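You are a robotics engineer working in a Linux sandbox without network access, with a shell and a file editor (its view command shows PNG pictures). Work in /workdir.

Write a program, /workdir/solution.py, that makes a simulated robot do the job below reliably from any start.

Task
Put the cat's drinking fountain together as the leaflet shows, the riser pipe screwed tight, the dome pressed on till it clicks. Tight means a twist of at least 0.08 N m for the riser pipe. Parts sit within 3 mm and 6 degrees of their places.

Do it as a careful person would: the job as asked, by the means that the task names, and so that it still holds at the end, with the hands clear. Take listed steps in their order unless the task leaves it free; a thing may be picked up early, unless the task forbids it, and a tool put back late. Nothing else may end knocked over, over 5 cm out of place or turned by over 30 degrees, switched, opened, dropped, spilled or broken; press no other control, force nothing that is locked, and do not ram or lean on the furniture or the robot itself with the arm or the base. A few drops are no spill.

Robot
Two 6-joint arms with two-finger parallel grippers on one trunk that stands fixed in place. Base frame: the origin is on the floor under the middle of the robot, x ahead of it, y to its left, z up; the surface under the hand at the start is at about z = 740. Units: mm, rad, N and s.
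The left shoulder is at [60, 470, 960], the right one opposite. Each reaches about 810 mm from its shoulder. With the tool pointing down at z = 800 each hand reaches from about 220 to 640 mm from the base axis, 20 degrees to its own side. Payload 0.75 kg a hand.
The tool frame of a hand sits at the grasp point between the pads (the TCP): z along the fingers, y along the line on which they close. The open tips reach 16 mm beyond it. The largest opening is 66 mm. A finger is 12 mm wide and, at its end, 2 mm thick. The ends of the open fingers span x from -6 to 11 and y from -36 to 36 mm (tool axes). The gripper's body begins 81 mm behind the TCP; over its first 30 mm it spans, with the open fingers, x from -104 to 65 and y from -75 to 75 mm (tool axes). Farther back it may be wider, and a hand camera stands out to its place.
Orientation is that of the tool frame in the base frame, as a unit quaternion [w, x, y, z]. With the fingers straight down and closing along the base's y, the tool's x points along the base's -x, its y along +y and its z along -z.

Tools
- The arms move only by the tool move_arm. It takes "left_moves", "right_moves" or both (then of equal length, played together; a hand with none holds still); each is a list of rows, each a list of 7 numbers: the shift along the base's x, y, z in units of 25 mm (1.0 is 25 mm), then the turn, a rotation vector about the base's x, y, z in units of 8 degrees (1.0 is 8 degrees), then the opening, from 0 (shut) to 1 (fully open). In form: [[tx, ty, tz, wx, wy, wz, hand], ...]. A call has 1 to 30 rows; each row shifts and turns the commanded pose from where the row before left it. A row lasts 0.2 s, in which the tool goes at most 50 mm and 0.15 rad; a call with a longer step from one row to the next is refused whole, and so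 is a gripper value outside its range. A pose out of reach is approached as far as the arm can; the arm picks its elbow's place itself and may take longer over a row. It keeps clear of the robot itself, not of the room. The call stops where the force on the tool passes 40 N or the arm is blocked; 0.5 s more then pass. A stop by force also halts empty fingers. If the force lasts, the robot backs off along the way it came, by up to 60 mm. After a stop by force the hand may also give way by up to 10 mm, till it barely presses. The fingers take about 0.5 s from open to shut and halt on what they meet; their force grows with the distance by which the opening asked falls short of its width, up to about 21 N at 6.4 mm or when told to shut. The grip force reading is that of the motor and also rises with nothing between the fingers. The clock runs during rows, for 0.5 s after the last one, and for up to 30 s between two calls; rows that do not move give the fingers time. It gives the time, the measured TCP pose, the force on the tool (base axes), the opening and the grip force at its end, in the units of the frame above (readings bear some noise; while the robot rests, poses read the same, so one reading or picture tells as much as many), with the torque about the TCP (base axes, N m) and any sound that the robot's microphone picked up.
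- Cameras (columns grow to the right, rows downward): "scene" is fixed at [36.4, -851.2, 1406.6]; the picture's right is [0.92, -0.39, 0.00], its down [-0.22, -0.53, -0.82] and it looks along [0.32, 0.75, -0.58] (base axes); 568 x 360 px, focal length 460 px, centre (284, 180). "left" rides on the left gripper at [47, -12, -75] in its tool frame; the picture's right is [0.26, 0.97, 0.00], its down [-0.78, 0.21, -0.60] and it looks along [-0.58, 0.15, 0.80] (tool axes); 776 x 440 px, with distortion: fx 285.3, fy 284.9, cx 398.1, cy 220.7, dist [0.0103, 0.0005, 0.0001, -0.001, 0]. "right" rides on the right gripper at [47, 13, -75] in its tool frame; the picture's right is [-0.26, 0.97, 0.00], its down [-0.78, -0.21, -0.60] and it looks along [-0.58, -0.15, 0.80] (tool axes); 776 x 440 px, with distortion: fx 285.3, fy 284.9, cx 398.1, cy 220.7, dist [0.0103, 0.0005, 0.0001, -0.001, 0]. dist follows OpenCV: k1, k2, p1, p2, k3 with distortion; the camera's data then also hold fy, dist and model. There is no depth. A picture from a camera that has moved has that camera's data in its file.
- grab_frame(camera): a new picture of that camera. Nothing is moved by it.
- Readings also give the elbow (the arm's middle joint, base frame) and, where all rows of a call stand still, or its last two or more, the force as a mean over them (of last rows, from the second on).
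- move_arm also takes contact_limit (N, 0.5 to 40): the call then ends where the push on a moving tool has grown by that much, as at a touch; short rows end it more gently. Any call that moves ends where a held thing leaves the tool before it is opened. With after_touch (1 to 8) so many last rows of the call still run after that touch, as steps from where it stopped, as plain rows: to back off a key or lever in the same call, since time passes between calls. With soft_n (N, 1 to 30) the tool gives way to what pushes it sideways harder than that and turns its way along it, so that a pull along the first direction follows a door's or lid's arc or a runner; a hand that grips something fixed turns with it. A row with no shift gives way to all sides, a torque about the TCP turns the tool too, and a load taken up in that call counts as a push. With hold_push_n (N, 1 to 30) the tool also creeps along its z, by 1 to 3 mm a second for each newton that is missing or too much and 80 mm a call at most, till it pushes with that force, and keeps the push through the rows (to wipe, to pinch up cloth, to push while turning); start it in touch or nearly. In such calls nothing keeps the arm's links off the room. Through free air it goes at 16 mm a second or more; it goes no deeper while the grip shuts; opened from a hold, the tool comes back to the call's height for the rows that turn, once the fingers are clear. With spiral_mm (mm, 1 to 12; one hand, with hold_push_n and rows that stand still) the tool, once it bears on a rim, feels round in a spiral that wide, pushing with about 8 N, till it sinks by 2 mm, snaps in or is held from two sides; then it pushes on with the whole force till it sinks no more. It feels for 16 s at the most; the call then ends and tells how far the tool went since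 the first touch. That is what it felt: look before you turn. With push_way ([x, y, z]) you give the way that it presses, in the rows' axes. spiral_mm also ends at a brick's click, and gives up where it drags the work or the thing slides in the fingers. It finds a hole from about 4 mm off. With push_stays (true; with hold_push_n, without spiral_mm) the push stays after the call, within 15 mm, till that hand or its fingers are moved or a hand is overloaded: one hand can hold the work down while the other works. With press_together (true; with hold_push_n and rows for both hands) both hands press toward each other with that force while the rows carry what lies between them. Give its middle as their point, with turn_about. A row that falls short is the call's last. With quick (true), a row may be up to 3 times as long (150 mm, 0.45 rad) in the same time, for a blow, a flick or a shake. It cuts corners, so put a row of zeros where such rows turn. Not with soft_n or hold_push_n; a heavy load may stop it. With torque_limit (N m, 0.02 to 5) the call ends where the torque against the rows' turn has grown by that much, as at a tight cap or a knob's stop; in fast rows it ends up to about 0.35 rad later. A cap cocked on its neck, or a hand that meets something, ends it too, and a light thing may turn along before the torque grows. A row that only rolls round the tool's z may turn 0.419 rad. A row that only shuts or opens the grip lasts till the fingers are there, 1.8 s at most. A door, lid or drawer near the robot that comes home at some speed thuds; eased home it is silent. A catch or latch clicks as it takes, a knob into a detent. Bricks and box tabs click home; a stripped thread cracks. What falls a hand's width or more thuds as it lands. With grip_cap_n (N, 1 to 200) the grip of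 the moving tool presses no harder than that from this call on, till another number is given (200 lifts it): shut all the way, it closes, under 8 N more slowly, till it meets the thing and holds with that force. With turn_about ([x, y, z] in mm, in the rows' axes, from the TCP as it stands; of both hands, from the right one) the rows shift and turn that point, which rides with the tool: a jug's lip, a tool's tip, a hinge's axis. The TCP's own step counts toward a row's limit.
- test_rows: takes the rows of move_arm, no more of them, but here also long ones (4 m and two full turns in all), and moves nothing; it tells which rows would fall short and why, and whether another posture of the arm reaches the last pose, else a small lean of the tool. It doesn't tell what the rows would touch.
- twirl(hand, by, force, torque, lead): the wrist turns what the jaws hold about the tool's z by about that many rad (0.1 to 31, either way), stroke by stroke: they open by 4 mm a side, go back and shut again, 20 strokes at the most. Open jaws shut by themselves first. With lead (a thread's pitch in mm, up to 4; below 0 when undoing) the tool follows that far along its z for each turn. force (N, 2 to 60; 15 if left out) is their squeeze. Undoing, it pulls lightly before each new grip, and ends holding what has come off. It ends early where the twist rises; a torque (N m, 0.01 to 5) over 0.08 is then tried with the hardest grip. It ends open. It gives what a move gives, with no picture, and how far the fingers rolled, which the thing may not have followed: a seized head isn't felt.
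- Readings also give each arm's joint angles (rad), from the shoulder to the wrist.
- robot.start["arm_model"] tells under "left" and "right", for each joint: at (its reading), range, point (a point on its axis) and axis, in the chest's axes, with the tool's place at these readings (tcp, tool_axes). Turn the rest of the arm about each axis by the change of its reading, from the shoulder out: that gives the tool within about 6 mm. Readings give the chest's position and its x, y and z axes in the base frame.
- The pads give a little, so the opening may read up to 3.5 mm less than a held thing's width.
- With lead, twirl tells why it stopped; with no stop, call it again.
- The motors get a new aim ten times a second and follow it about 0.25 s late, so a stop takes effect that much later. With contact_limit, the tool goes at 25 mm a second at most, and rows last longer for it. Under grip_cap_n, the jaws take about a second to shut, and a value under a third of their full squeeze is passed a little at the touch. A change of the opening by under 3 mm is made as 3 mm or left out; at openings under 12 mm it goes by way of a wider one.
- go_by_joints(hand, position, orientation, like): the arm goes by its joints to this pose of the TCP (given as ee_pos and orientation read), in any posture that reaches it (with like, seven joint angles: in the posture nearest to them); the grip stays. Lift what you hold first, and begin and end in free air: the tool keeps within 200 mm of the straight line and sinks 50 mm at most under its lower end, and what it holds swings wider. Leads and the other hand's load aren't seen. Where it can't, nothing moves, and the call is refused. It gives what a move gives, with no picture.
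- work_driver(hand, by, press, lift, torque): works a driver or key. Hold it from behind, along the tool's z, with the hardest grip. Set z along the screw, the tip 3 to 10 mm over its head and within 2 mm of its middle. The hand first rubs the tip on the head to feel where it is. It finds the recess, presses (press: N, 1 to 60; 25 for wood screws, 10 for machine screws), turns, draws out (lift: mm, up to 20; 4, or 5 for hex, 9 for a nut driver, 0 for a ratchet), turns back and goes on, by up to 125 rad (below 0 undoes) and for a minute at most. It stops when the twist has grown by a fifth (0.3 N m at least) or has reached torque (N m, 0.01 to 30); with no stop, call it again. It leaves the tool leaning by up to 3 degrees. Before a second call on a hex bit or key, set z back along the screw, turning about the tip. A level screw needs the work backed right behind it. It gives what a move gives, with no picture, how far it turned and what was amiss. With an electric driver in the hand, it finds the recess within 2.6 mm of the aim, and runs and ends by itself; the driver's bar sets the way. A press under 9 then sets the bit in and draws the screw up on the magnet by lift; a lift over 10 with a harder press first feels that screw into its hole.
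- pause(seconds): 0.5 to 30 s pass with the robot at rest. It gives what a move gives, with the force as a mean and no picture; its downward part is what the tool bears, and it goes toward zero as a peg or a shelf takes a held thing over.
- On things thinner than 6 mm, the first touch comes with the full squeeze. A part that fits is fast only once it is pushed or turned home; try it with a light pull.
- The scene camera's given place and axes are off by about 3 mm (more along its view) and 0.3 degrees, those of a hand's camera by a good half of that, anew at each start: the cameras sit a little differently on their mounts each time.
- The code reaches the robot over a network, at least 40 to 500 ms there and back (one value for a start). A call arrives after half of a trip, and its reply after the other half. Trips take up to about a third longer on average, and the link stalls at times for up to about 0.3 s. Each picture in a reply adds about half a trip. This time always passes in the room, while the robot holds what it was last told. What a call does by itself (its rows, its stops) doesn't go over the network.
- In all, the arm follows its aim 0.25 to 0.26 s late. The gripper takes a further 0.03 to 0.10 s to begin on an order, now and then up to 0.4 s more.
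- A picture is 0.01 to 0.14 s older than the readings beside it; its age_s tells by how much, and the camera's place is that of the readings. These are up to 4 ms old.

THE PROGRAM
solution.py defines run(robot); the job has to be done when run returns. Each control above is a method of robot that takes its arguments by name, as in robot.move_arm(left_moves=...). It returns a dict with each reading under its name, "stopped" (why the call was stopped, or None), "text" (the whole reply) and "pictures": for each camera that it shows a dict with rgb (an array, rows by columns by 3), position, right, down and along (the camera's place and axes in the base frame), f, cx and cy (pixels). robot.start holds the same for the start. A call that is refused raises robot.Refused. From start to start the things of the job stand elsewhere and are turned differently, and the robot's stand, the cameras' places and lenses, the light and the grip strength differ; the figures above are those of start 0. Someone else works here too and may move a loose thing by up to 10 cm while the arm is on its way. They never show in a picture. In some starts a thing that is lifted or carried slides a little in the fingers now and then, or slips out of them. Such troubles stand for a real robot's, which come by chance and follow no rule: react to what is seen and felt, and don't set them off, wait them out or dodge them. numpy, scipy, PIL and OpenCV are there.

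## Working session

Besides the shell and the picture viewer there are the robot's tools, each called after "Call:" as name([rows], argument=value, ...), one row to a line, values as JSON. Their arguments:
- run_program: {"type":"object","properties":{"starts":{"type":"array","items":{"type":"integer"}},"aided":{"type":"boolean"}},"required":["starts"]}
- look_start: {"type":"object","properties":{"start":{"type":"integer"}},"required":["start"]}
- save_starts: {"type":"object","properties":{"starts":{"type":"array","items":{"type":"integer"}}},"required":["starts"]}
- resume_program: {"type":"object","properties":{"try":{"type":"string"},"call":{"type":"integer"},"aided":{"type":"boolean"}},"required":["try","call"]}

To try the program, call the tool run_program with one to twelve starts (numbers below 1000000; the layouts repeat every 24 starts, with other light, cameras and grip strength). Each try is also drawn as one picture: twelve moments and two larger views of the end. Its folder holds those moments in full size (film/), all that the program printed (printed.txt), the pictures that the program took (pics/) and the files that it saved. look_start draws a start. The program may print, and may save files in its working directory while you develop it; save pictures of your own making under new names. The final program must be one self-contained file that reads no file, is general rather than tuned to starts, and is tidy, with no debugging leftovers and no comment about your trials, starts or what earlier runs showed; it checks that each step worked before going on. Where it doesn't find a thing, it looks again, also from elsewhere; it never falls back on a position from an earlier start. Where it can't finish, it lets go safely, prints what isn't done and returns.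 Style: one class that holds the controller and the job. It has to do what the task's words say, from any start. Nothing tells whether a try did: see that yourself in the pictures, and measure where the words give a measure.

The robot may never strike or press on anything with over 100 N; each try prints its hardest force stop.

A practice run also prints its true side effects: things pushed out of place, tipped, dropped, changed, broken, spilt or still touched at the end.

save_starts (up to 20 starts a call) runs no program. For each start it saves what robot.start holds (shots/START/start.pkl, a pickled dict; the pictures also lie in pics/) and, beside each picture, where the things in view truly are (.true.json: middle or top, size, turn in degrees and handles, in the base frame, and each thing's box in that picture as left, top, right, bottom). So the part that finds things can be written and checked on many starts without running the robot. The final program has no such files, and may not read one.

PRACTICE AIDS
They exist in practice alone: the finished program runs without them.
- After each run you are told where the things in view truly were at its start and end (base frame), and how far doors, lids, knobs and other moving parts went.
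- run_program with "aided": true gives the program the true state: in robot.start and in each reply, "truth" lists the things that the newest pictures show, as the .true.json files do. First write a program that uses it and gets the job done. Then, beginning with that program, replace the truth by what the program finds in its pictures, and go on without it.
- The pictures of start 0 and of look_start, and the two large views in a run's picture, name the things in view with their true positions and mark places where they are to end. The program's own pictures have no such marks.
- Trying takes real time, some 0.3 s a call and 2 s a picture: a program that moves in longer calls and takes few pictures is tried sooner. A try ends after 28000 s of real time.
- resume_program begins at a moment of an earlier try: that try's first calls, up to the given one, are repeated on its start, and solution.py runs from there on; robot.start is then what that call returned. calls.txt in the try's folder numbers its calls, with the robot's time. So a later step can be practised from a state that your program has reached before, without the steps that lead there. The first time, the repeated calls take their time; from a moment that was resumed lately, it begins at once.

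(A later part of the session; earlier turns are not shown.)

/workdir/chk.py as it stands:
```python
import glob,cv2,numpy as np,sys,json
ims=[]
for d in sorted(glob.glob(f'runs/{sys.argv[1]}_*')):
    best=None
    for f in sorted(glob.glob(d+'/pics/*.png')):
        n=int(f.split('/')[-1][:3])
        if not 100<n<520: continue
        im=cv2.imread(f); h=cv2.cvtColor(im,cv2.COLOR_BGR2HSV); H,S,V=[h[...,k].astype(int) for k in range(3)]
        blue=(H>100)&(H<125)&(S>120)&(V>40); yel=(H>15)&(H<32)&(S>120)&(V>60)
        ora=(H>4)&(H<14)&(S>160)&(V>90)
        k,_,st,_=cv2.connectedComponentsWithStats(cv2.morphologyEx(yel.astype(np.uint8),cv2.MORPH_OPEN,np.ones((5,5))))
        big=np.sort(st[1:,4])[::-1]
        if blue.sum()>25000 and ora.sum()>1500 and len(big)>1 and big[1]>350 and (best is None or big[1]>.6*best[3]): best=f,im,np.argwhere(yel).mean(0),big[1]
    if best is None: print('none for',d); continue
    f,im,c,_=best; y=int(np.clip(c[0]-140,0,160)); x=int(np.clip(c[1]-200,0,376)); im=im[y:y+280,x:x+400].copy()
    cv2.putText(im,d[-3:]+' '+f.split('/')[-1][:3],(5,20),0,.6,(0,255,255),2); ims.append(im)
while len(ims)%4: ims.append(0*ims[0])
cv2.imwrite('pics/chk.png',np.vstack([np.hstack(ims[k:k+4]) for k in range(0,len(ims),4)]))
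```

View /workdir/pics/chk058.png

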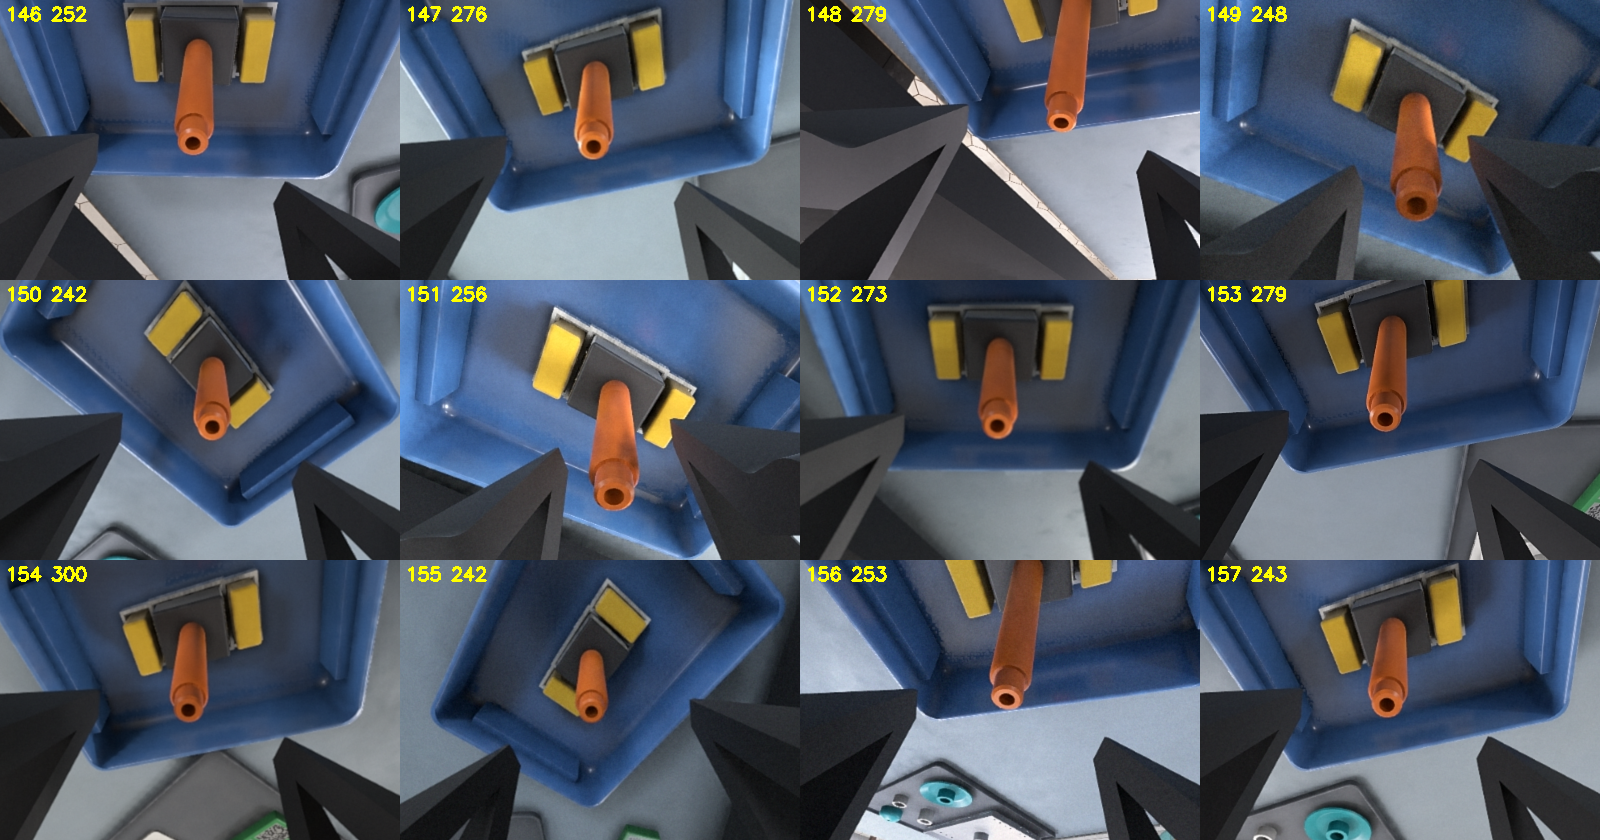

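View /workdir/pics/chk052.png

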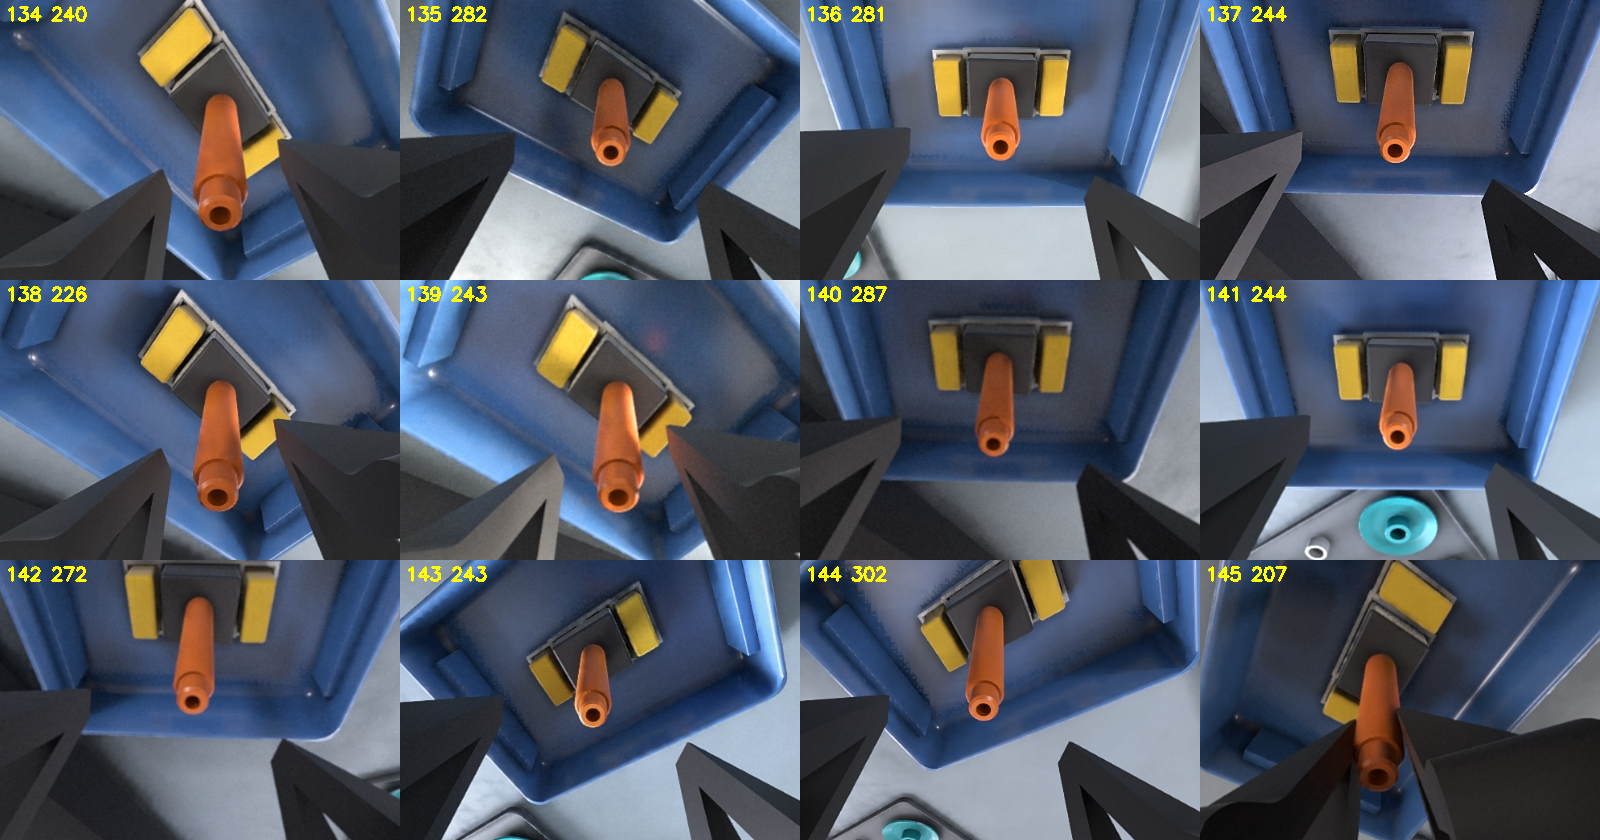

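View /workdir/pics/last058.png

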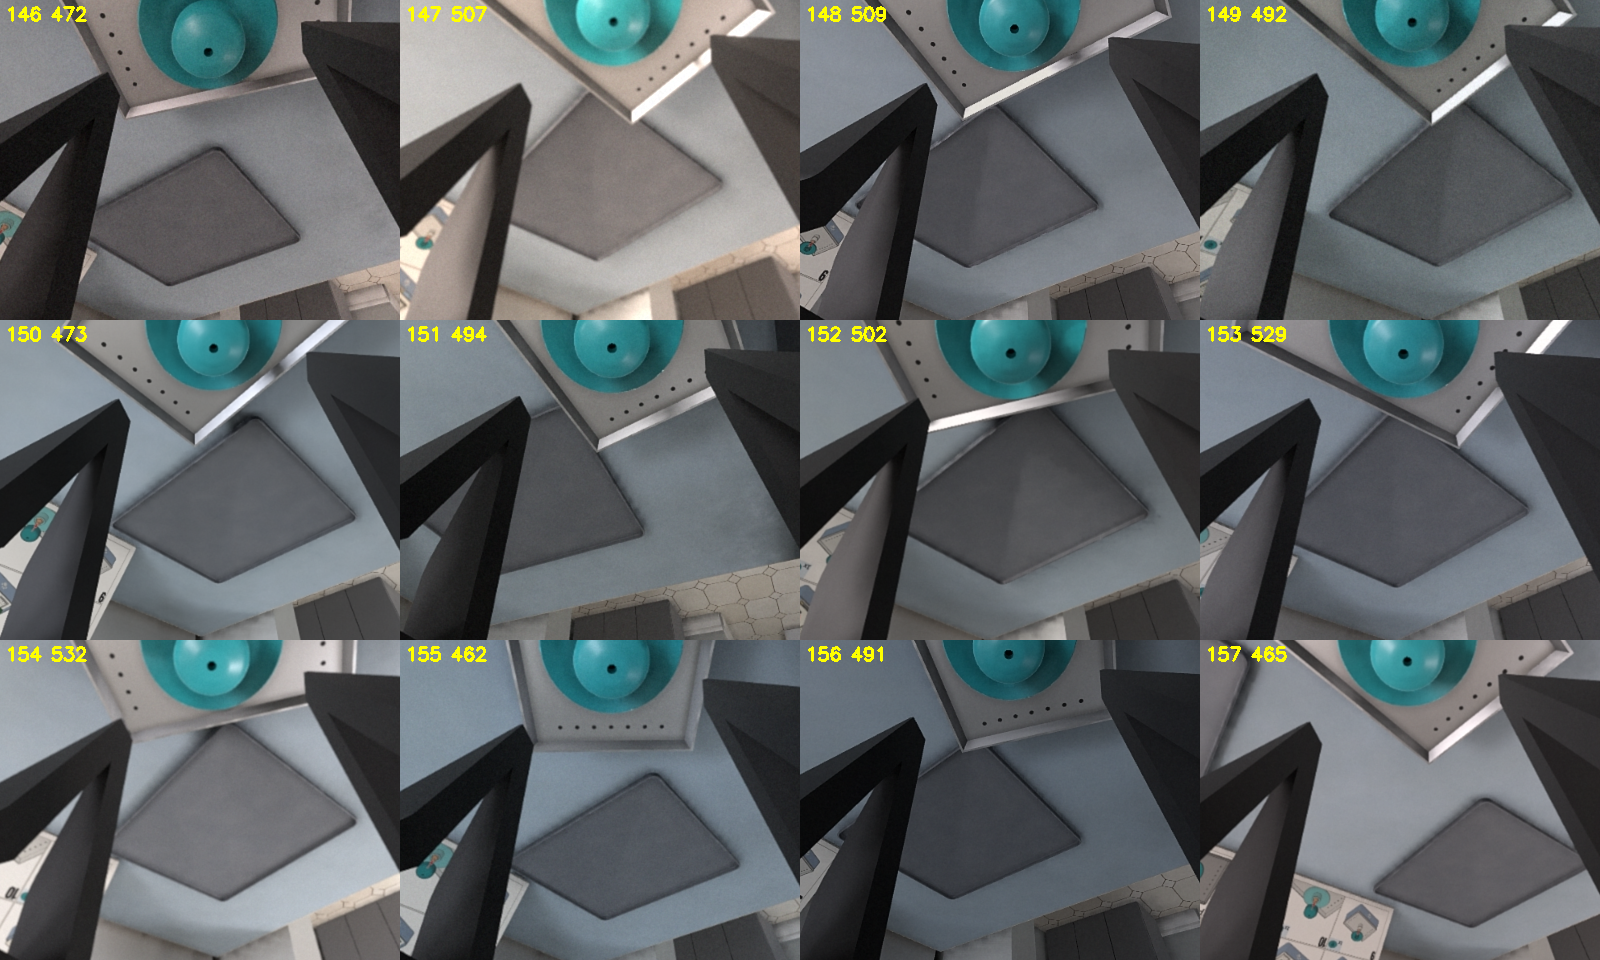

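Call:
run_program(starts=[158,159,160,161,162,163,164,165,166,167,168,169])

```text
start 158: the program ran to its end; ended at 887 s after 452 calls; force stops 0; side effects: none; picture: runs/059_start158/film.png
truly, at the start (base frame, mm): fountain basin middle [553.0, -74.0, 771.0], turned -110.0 degrees; water pump middle [491.0, 121.0, 764.0], turned -79.0 degrees; foam block middle [279.0, 172.0, 755.0], turned 104.0 degrees; foam block middle [424.0, 101.0, 759.0], turned -81.0 degrees; filter deck middle [604.0, 210.0, 752.0], turned -87.0 degrees; carbon filter middle [449.0, 296.0, 751.0], turned -90.0 degrees; carbon filter middle [483.0, 206.0, 751.0], turned 14.0 degrees; drinking dish middle [600.0, -373.0, 757.0], turned -90.0 degrees; spacer middle [469.0, -408.0, 755.0], turned 31.0 degrees; cascade saucer middle [448.0, -301.0, 753.0], turned -90.0 degrees; riser pipe middle [423.0, -395.0, 791.0], turned -90.0 degrees; bubbler dome middle [445.0, -465.0, 755.0], turned -90.0 degrees; dish tray middle [535.0, -373.0, 749.0], turned -90.0 degrees; filter tray middle [537.0, 207.0, 745.0], turned -87.0 degrees; fountain leaflet middle [812.0, -203.0, 873.0], turned -92.0 degrees
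truly, at the end (base frame, mm): fountain basin middle [307.0, -4.0, 771.0], turned -90.0 degrees; filter deck middle [308.0, -3.0, 790.0], turned -90.0 degrees; carbon filter middle [307.0, -59.0, 794.0], turned -91.0 degrees; carbon filter middle [308.0, 52.0, 794.0], turned -91.0 degrees; drinking dish middle [308.0, -3.0, 809.0], turned -90.0 degrees; cascade saucer middle [307.0, -4.0, 853.0], turned -61.0 degrees; riser pipe middle [308.0, -3.0, 826.0], turned 150.0 degrees; bubbler dome middle [308.0, -3.0, 874.0], turned -36.0 degrees; dish tray middle [535.0, -373.0, 749.0], turned -90.0 degrees; filter tray middle [533.0, 225.0, 745.0], turned -93.0 degrees
The fountain is put together.

start 159: the program ran to its end; ended at 957 s after 437 calls; force stops 0; side effects: none; picture: runs/059_start159/film.png
truly, at the start (base frame, mm): fountain basin middle [522.0, 12.0, 771.0], turned -177.0 degrees; water pump middle [485.0, 224.0, 764.0], turned -82.0 degrees; foam block middle [311.0, 284.0, 755.0], turned -5.0 degrees; foam block middle [417.0, 207.0, 759.0], turned -84.0 degrees; filter deck middle [603.0, 307.0, 752.0], turned -90.0 degrees; carbon filter middle [370.0, 467.0, 747.0], turned -73.0 degrees; carbon filter middle [452.0, 323.0, 751.0], turned -87.0 degrees; drinking dish middle [600.0, -273.0, 757.0], turned -90.0 degrees; spacer middle [483.0, -303.0, 755.0], turned -90.0 degrees; cascade saucer middle [448.0, -201.0, 753.0], turned -90.0 degrees; riser pipe middle [423.0, -295.0, 791.0], turned -90.0 degrees; bubbler dome middle [445.0, -365.0, 755.0], turned -90.0 degrees; filter tray middle [535.0, 307.0, 745.0], turned -90.0 degrees; dish tray middle [535.0, -273.0, 749.0], turned -90.0 degrees
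truly, at the end (base frame, mm): fountain basin middle [335.0, 0.0, 771.0], turned -180.0 degrees; filter deck middle [335.0, 1.0, 790.0], turned -180.0 degrees; carbon filter middle [391.0, 1.0, 794.0], turned -180.0 degrees; carbon filter middle [280.0, 0.0, 794.0], turned -180.0 degrees; drinking dish middle [335.0, 1.0, 809.0], turned 0.0 degrees; spacer middle [335.0, 1.0, 833.0], turned -56.0 degrees; cascade saucer middle [335.0, 1.0, 853.0], turned -58.0 degrees; riser pipe middle [335.0, 0.0, 826.0], turned 122.0 degrees; bubbler dome middle [335.0, 0.0, 874.0], turned -88.0 degrees; filter tray middle [535.0, 307.0, 745.0], turned -90.0 degrees; dish tray middle [535.0, -273.0, 749.0], turned -90.0 degrees
The fountain is put together.

start 160: the program ran to its end; ended at 927 s after 456 calls; force stops 0; side effects: none; picture: runs/059_start160/film.png
truly, at the start (base frame, mm): fountain basin middle [521.0, 12.0, 771.0], turned 82.0 degrees; water pump middle [485.0, 224.0, 764.0], turned -82.0 degrees; foam block middle [281.0, 257.0, 755.0], turned 134.0 degrees; foam block middle [417.0, 207.0, 759.0], turned -84.0 degrees; filter deck middle [603.0, 307.0, 752.0], turned -90.0 degrees; carbon filter middle [452.0, 400.0, 751.0], turned -93.0 degrees; carbon filter middle [447.0, 313.0, 751.0], turned -154.0 degrees; drinking dish middle [608.0, -292.0, 757.0], turned -93.0 degrees; spacer middle [254.0, -240.0, 751.0], turned 155.0 degrees; cascade saucer middle [460.0, -212.0, 753.0], turned -93.0 degrees; riser pipe middle [430.0, -304.0, 791.0], turned -93.0 degrees; bubbler dome middle [448.0, -375.0, 755.0], turned -93.0 degrees; dish tray middle [543.0, -288.0, 749.0], turned -93.0 degrees; filter tray middle [535.0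, 307.0, 745.0], turned -90.0 degrees
truly, at the end (base frame, mm): fountain basin middle [327.0, 0.0, 771.0], turned 78.0 degrees; drinking dish middle [328.0, 1.0, 809.0], turned -102.0 degrees; spacer middle [328.0, 1.0, 833.0], turned 146.0 degrees; cascade saucer middle [328.0, 1.0, 853.0], turned -81.0 degrees; riser pipe middle [328.0, 0.0, 826.0], turned 142.0 degrees; bubbler dome middle [328.0, 0.0, 874.0], turned -110.0 degrees; filter tray middle [535.0, 307.0, 745.0], turned -90.0 degrees; dish tray middle [543.0, -288.0, 749.0], turned -93.0 degrees
the saucer slipped out of the fingers
The fountain is put together.

start 161: the program ran to its end; ended at 790 s after 428 calls; force stops 0; side effects: none; picture: runs/059_start161/film.png
truly, at the start (base frame, mm): fountain basin middle [542.0, -70.0, 771.0], turned 176.0 degrees; water pump middle [485.0, 124.0, 764.0], turned -82.0 degrees; foam block middle [324.0, 205.0, 755.0], turned -54.0 degrees; foam block middle [417.0, 107.0, 759.0], turned -84.0 degrees; filter deck middle [603.0, 207.0, 752.0], turned -90.0 degrees; carbon filter middle [452.0, 300.0, 751.0], turned -93.0 degrees; carbon filter middle [446.0, 211.0, 751.0], turned 18.0 degrees; drinking dish middle [600.0, -373.0, 757.0], turned -90.0 degrees; spacer middle [463.0, -381.0, 755.0], turned -93.0 degrees; cascade saucer middle [448.0, -301.0, 753.0], turned -90.0 degrees; riser pipe middle [423.0, -395.0, 791.0], turned -90.0 degrees; bubbler dome middle [445.0, -465.0, 755.0], turned -90.0 degrees; filter tray middle [535.0, 207.0, 745.0], turned -90.0 degrees; dish tray middle [535.0, -373.0, 749.0], turned -90.0 degrees; fountain leaflet middle [816.0, -118.0, 873.0], turned -89.0 degrees
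truly, at the end (base frame, mm): fountain basin middle [318.0, -8.0, 771.0], turned 167.0 degrees; filter deck middle [318.0, -7.0, 790.0], turned 167.0 degrees; carbon filter middle [372.0, -20.0, 794.0], turned 167.0 degrees; carbon filter middle [264.0, 6.0, 794.0], turned -14.0 degrees; drinking dish middle [318.0, -7.0, 809.0], turned -13.0 degrees; spacer middle [317.0, -8.0, 833.0], turned -47.0 degrees; cascade saucer middle [318.0, -8.0, 853.0], turned -42.0 degrees; riser pipe middle [318.0, -8.0, 826.0], turned 140.0 degrees; bubbler dome middle [318.0, -7.0, 874.0], turned -72.0 degrees; dish tray middle [535.0, -373.0, 749.0], turned -90.0 degrees; filter tray middle [535.0, 207.0, 745.0], turned -90.0 degrees
The fountain is put together.

start 162: the program ran to its end; ended at 921 s after 453 calls; force stops 0; side effects: none; picture: runs/059_start162/film.png
truly, at the start (base frame, mm): fountain basin middle [535.0, 17.0, 771.0], turned 83.0 degrees; water pump middle [485.0, 224.0, 764.0], turned -82.0 degrees; foam block middle [362.0, 320.0, 755.0], turned 97.0 degrees; foam block middle [417.0, 207.0, 759.0], turned -84.0 degrees; filter deck middle [603.0, 307.0, 752.0], turned -90.0 degrees; carbon filter middle [452.0, 400.0, 751.0], turned -93.0 degrees; carbon filter middle [452.0, 323.0, 751.0], turned -87.0 degrees; drinking dish middle [600.0, -273.0, 757.0], turned -90.0 degrees; spacer middle [483.0, -303.0, 755.0], turned -90.0 degrees; cascade saucer middle [448.0, -201.0, 753.0], turned -90.0 degrees; riser pipe middle [423.0, -295.0, 791.0], turned -90.0 degrees; bubbler dome middle [445.0, -365.0, 755.0], turned -90.0 degrees; filter tray middle [535.0, 307.0, 745.0], turned -90.0 degrees; dish tray middle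 [535.0, -273.0, 749.0], turned -90.0 degrees
truly, at the end (base frame, mm): fountain basin middle [316.0, -5.0, 771.0], turned 80.0 degrees; filter deck middle [316.0, -4.0, 790.0], turned -100.0 degrees; carbon filter middle [306.0, -59.0, 794.0], turned -100.0 degrees; carbon filter middle [325.0, 50.0, 794.0], turned -100.0 degrees; drinking dish middle [316.0, -4.0, 809.0], turned -100.0 degrees; cascade saucer middle [316.0, -5.0, 853.0], turned -74.0 degrees; riser pipe middle [316.0, -5.0, 826.0], turned 123.0 degrees; bubbler dome middle [316.0, -4.0, 874.0], turned -69.0 degrees; filter tray middle [535.0, 307.0, 745.0], turned -90.0 degrees; dish tray middle [535.0, -273.0, 749.0], turned -90.0 degrees
The fountain is put together.

start 163: the program ran to its end; ended at 862 s after 472 calls; force stops 0; side effects: none; picture: runs/059_start163/film.png
truly, at the start (base frame, mm): fountain basin middle [531.0, -96.0, 771.0], turned -97.0 degrees; water pump middle [485.0, 124.0, 764.0], turned -82.0 degrees; foam block middle [417.0, 157.0, 759.0], turned -96.0 degrees; foam block middle [417.0, 107.0, 759.0], turned -84.0 degrees; filter deck middle [603.0, 207.0, 752.0], turned -90.0 degrees; carbon filter middle [452.0, 300.0, 751.0], turned -93.0 degrees; carbon filter middle [295.0, 149.0, 747.0], turned 167.0 degrees; drinking dish middle [600.0, -373.0, 757.0], turned -90.0 degrees; spacer middle [483.0, -403.0, 755.0], turned -90.0 degrees; cascade saucer middle [448.0, -301.0, 753.0], turned -90.0 degrees; riser pipe middle [423.0, -395.0, 791.0], turned -90.0 degrees; bubbler dome middle [445.0, -465.0, 755.0], turned -90.0 degrees; dish tray middle [535.0, -373.0, 749.0], turned -90.0 degrees; filter tray middle [535.0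, 207.0, 745.0], turned -90.0 degrees
truly, at the end (base frame, mm): fountain basin middle [284.0, -27.0, 771.0], turned -98.0 degrees; filter deck middle [285.0, -27.0, 790.0], turned -98.0 degrees; carbon filter middle [292.0, 28.0, 794.0], turned 82.0 degrees; carbon filter middle [277.0, -82.0, 794.0], turned 82.0 degrees; drinking dish middle [284.0, -27.0, 809.0], turned -98.0 degrees; cascade saucer middle [285.0, -28.0, 853.0], turned -37.0 degrees; riser pipe middle [284.0, -28.0, 826.0], turned 154.0 degrees; bubbler dome middle [284.0, -27.0, 874.0], turned -89.0 degrees; dish tray middle [535.0, -373.0, 749.0], turned -90.0 degrees; filter tray middle [535.0, 207.0, 745.0], turned -90.0 degrees
The fountain is put together.

start 164: the program ran to its end; ended at 825 s after 459 calls; force stops 0; side effects: none; picture: runs/059_start164/film.png
truly, at the start (base frame, mm): fountain basin middle [526.0, -66.0, 771.0], turned -77.0 degrees; water pump middle [477.0, 124.0, 764.0], turned -83.0 degrees; foam block middle [422.0, 164.0, 759.0], turned -143.0 degrees; foam block middle [409.0, 107.0, 759.0], turned -85.0 degrees; filter deck middle [596.0, 205.0, 752.0], turned -91.0 degrees; carbon filter middle [445.0, 300.0, 751.0], turned -94.0 degrees; carbon filter middle [445.0, 223.0, 751.0], turned -88.0 degrees; drinking dish middle [610.0, -388.0, 757.0], turned -93.0 degrees; spacer middle [251.0, -370.0, 751.0], turned -150.0 degrees; cascade saucer middle [461.0, -309.0, 753.0], turned -93.0 degrees; riser pipe middle [432.0, -402.0, 791.0], turned -93.0 degrees; bubbler dome middle [450.0, -473.0, 755.0], turned -93.0 degrees; dish tray middle [545.0, -385.0, 749.0], turned -93.0 degrees; filter tray middle [528.0,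 206.0, 745.0], turned -91.0 degrees
truly, at the end (base frame, mm): fountain basin middle [303.0, -6.0, 771.0], turned -43.0 degrees; filter deck middle [303.0, -5.0, 790.0], turned -43.0 degrees; carbon filter middle [264.0, 32.0, 794.0], turned 138.0 degrees; carbon filter middle [344.0, -42.0, 794.0], turned 137.0 degrees; drinking dish middle [304.0, -5.0, 809.0], turned -43.0 degrees; spacer middle [304.0, -5.0, 833.0], turned -102.0 degrees; cascade saucer middle [303.0, -5.0, 853.0], turned -51.0 degrees; riser pipe middle [303.0, -6.0, 826.0], turned 129.0 degrees; bubbler dome middle [304.0, -5.0, 874.0], turned 42.0 degrees; dish tray middle [545.0, -385.0, 749.0], turned -93.0 degrees; filter tray middle [528.0, 206.0, 745.0], turned -91.0 degrees
The fountain is put together.

start 165: the program ran to its end; ended at 830 s after 419 calls; force stops 0; side effects: none; picture: runs/059_start165/film.png
truly, at the start (base frame, mm): fountain basin middle [568.0, 107.0, 771.0], turned -155.0 degrees; water pump middle [488.0, 302.0, 764.0], turned -81.0 degrees; foam block middle [347.0, 363.0, 755.0], turned 32.0 degrees; foam block middle [420.0, 284.0, 759.0], turned -83.0 degrees; filter deck middle [604.0, 388.0, 752.0], turned -89.0 degrees; carbon filter middle [451.0, 477.0, 751.0], turned -92.0 degrees; carbon filter middle [452.0, 400.0, 751.0], turned -86.0 degrees; drinking dish middle [600.0, -173.0, 757.0], turned -90.0 degrees; spacer middle [483.0, -203.0, 755.0], turned -90.0 degrees; cascade saucer middle [448.0, -101.0, 753.0], turned -90.0 degrees; riser pipe middle [423.0, -195.0, 791.0], turned -90.0 degrees; bubbler dome middle [445.0, -265.0, 755.0], turned -90.0 degrees; filter tray middle [536.0, 386.0, 745.0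], turned -89.0 degrees; dish tray middle [535.0, -173.0, 749.0], turned -90.0 degrees
truly, at the end (base frame, mm): fountain basin middle [321.0, -6.0, 771.0], turned -134.0 degrees; filter deck middle [322.0, -6.0, 790.0], turned -134.0 degrees; carbon filter middle [283.0, -46.0, 793.0], turned -134.0 degrees; carbon filter middle [360.0, 34.0, 794.0], turned -134.0 degrees; drinking dish middle [322.0, -6.0, 809.0], turned -134.0 degrees; spacer middle [321.0, -6.0, 833.0], turned -68.0 degrees; cascade saucer middle [321.0, -7.0, 853.0], turned -75.0 degrees; riser pipe middle [321.0, -6.0, 826.0], turned 126.0 degrees; bubbler dome middle [321.0, -6.0, 874.0], turned -44.0 degrees; filter tray middle [536.0, 386.0, 745.0], turned -89.0 degrees; dish tray middle [538.0, -176.0, 749.0], turned -90.0 degrees
The fountain is put together.

start 166: the program ran to its end; ended at 837 s after 461 calls; force stops 0; side effects: none; picture: runs/059_start166/film.png
truly, at the start (base frame, mm): fountain basin middle [552.0, -64.0, 771.0], turned -6.0 degrees; water pump middle [485.0, 92.0, 764.0], turned -82.0 degrees; foam block middle [287.0, 167.0, 755.0], turned 19.0 degrees; foam block middle [416.0, 75.0, 759.0], turned -84.0 degrees; filter deck middle [603.0, 174.0, 752.0], turned -90.0 degrees; carbon filter middle [452.0, 268.0, 751.0], turned -93.0 degrees; carbon filter middle [472.0, 187.0, 751.0], turned 80.0 degrees; drinking dish middle [605.0, -391.0, 757.0], turned -92.0 degrees; spacer middle [249.0, -404.0, 751.0], turned -1.0 degrees; cascade saucer middle [455.0, -314.0, 753.0], turned -92.0 degrees; riser pipe middle [427.0, -408.0, 791.0], turned -92.0 degrees; bubbler dome middle [447.0, -478.0, 755.0], turned -92.0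 degrees; filter tray middle [535.0, 175.0, 745.0], turned -90.0 degrees; dish tray middle [540.0, -389.0, 749.0], turned -92.0 degrees
truly, at the end (base frame, mm): fountain basin middle [320.0, -27.0, 771.0], turned -25.0 degrees; filter deck middle [321.0, -26.0, 790.0], turned 154.0 degrees; carbon filter middle [271.0, -3.0, 793.0], turned 154.0 degrees; carbon filter middle [371.0, -50.0, 794.0], turned -25.0 degrees; drinking dish middle [321.0, -26.0, 809.0], turned -25.0 degrees; spacer middle [320.0, -28.0, 833.0], turned -83.0 degrees; cascade saucer middle [320.0, -28.0, 853.0], turned -56.0 degrees; riser pipe middle [320.0, -27.0, 826.0], turned 144.0 degrees; bubbler dome middle [320.0, -27.0, 874.0], turned 24.0 degrees; dish tray middle [540.0, -389.0, 749.0], turned -92.0 degrees; filter tray middle [535.0, 175.0, 745.0], turned -90.0 degrees
The fountain is put together.

start 167: the program ran to its end; ended at 784 s after 446 calls; force stops 0; side effects: none; picture: runs/059_start167/film.png
truly, at the start (base frame, mm): fountain basin middle [528.0, 27.0, 771.0], turned 103.0 degrees; water pump middle [485.0, 224.0, 764.0], turned -82.0 degrees; foam block middle [323.0, 281.0, 755.0], turned -37.0 degrees; foam block middle [417.0, 207.0, 759.0], turned -84.0 degrees; filter deck middle [603.0, 307.0, 752.0], turned -90.0 degrees; carbon filter middle [452.0, 400.0, 751.0], turned -93.0 degrees; carbon filter middle [452.0, 323.0, 751.0], turned -87.0 degrees; drinking dish middle [607.0, -283.0, 757.0], turned -89.0 degrees; spacer middle [484.0, -283.0, 755.0], turned -178.0 degrees; cascade saucer middle [454.0, -214.0, 753.0], turned -89.0 degrees; riser pipe middle [430.0, -308.0, 791.0], turned -89.0 degrees;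 bubbler dome middle [453.0, -378.0, 755.0], turned -89.0 degrees; filter tray middle [535.0, 307.0, 745.0], turned -90.0 degrees
truly, at the end (base frame, mm): fountain basin middle [323.0, 2.0, 771.0], turned 95.0 degrees; filter deck middle [324.0, 3.0, 790.0], turned -86.0 degrees; carbon filter middle [320.0, 58.0, 795.0], turned 94.0 degrees; carbon filter middle [328.0, -52.0, 794.0], turned -86.0 degrees; drinking dish middle [324.0, 3.0, 809.0], turned -85.0 degrees; spacer middle [324.0, 3.0, 833.0], turned -146.0 degrees; cascade saucer middle [323.0, 2.0, 853.0], turned -51.0 degrees; riser pipe middle [324.0, 3.0, 826.0], turned 127.0 degrees; filter tray middle [535.0, 307.0, 745.0], turned -90.0 degrees; dish tray middle [542.0, -284.0, 749.0], turned -89.0 degrees
The fountain is put together.

start 168: the program ran to its end; ended at 1050 s after 487 calls; force stops 0; side effects: none; picture: runs/059_start168/film.png
truly, at the start (base frame, mm): fountain basin middle [585.0, -87.0, 771.0], turned 80.0 degrees; water pump middle [485.0, 124.0, 764.0], turned -82.0 degrees; foam block middle [426.0, 218.0, 759.0], turned 63.0 degrees; foam block middle [417.0, 107.0, 759.0], turned -84.0 degrees; filter deck middle [603.0, 207.0, 752.0], turned -90.0 degrees; carbon filter middle [452.0, 300.0, 751.0], turned -93.0 degrees; carbon filter middle [273.0, 160.0, 747.0], turned 143.0 degrees; drinking dish middle [600.0, -373.0, 757.0], turned -90.0 degrees; spacer middle [325.0, -378.0, 751.0], turned 77.0 degrees; cascade saucer middle [448.0, -301.0, 753.0], turned -90.0 degrees; riser pipe middle [423.0, -395.0, 791.0], turned -90.0 degrees; bubbler dome middle [445.0, -465.0, 755.0], turned -90.0 degrees; filter tray middle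 [535.0, 207.0, 745.0], turned -90.0 degrees; dish tray middle [535.0, -373.0, 749.0], turned -90.0 degrees
truly, at the end (base frame, mm): fountain basin middle [289.0, -32.0, 771.0], turned 81.0 degrees; filter deck middle [289.0, -32.0, 790.0], turned -99.0 degrees; carbon filter middle [298.0, 22.0, 793.0], turned 82.0 degrees; carbon filter middle [281.0, -87.0, 794.0], turned -99.0 degrees; drinking dish middle [289.0, -31.0, 809.0], turned -99.0 degrees; spacer middle [289.0, -33.0, 833.0], turned 139.0 degrees; cascade saucer middle [289.0, -33.0, 853.0], turned -39.0 degrees; riser pipe middle [289.0, -32.0, 826.0], turned 151.0 degrees; bubbler dome middle [289.0, -32.0, 874.0], turned 46.0 degrees; dish tray middle [535.0, -373.0, 749.0], turned -90.0 degrees; filter tray middle [535.0, 207.0, 745.0], turned -90.0 degrees
The fountain is put together.

start 169: the program ran to its end; ended at 864 s after 445 calls; force stops 0; side effects: none; picture: runs/059_start169/film.png
truly, at the start (base frame, mm): fountain basin middle [538.0, -28.0, 771.0], turned -173.0 degrees; water pump middle [535.0, 174.0, 764.0], turned -82.0 degrees; foam block middle [323.0, 194.0, 755.0], turned -2.0 degrees; foam block middle [467.0, 157.0, 759.0], turned -84.0 degrees; filter deck middle [653.0, 257.0, 752.0], turned -90.0 degrees; carbon filter middle [502.0, 350.0, 751.0], turned -93.0 degrees; carbon filter middle [502.0, 273.0, 751.0], turned -87.0 degrees; drinking dish middle [660.0, -343.0, 757.0], turned -92.0 degrees; spacer middle [353.0, -323.0, 751.0], turned 94.0 degrees; cascade saucer middle [511.0, -265.0, 753.0], turned -92.0 degrees; riser pipe middle [483.0, -358.0, 791.0], turned -92.0 degrees; bubbler dome middle [502.0, -429.0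, 755.0], turned -92.0 degrees; filter tray middle [585.0, 257.0, 745.0], turned -90.0 degrees; dish tray middle [596.0, -340.0, 749.0], turned -92.0 degrees
truly, at the end (base frame, mm): fountain basin middle [333.0, -3.0, 771.0], turned -174.0 degrees; filter deck middle [334.0, -2.0, 790.0], turned -175.0 degrees; carbon filter middle [389.0, 2.0, 794.0], turned -175.0 degrees; carbon filter middle [279.0, -8.0, 793.0], turned 5.0 degrees; drinking dish middle [333.0, -2.0, 809.0], turned 6.0 degrees; spacer middle [332.0, -3.0, 833.0], turned 120.0 degrees; cascade saucer middle [332.0, -3.0, 853.0], turned -62.0 degrees; riser pipe middle [333.0, -3.0, 826.0], turned 129.0 degrees; bubbler dome middle [333.0, -2.0, 874.0], turned -78.0 degrees; dish tray middle [595.0, -340.0, 749.0], turned -92.0 degrees; filter tray middle [585.0, 257.0, 745.0], turned -90.0 degrees
The fountain is put together.
```

```bash
cd /workdir; export OMP_NUM_THREADS=1; python chk.py 059; cp pics/chk.png pics/chk059.png; python - <<'E'
import glob,cv2,numpy as np
key=lambda f:int(f.split('/')[-1].split('_')[0])
ims=[]
def add(im,t): im=cv2.resize(im,(517,293),interpolation=cv2.INTER_AREA); cv2.putText(im,t,(5,20),0,.6,(0,255,255),2); ims.append(im)
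fs=[f for f in sorted(glob.glob('runs/059_start167/pics/*.png'),key=key) if 'scene' not in f]; add(cv2.imread(fs[-1]),'167 last')
fs=[f for f in sorted(glob.glob('runs/059_start160/pics/*.png'),key=key) if 'scene' not in f]; add(cv2.imread(fs[-1]),'160 last')
c=[]
for f in fs:
    if key(f)<330: continue
    im=cv2.imread(f); h=cv2.cvtColor(im,cv2.COLOR_BGR2HSV); H,S,V=[h[...,k].astype(int) for k in range(3)]
    g=((H>45)&(H<75)&(S>90)&(V>40)).sum(); o=((H>4)&(H<14)&(S>160)&(V>90)).sum()
    if g>2500 and o>500: c.append(f)
for f in c[-4:]: add(cv2.imread(f),'160 '+str(key(f)))
cv2.imwrite('pics/x059.png',np.vstack([np.hstack(ims[k:k+3]) for k in (0,3)]))
E
```

```text
none for runs/059_start165
```

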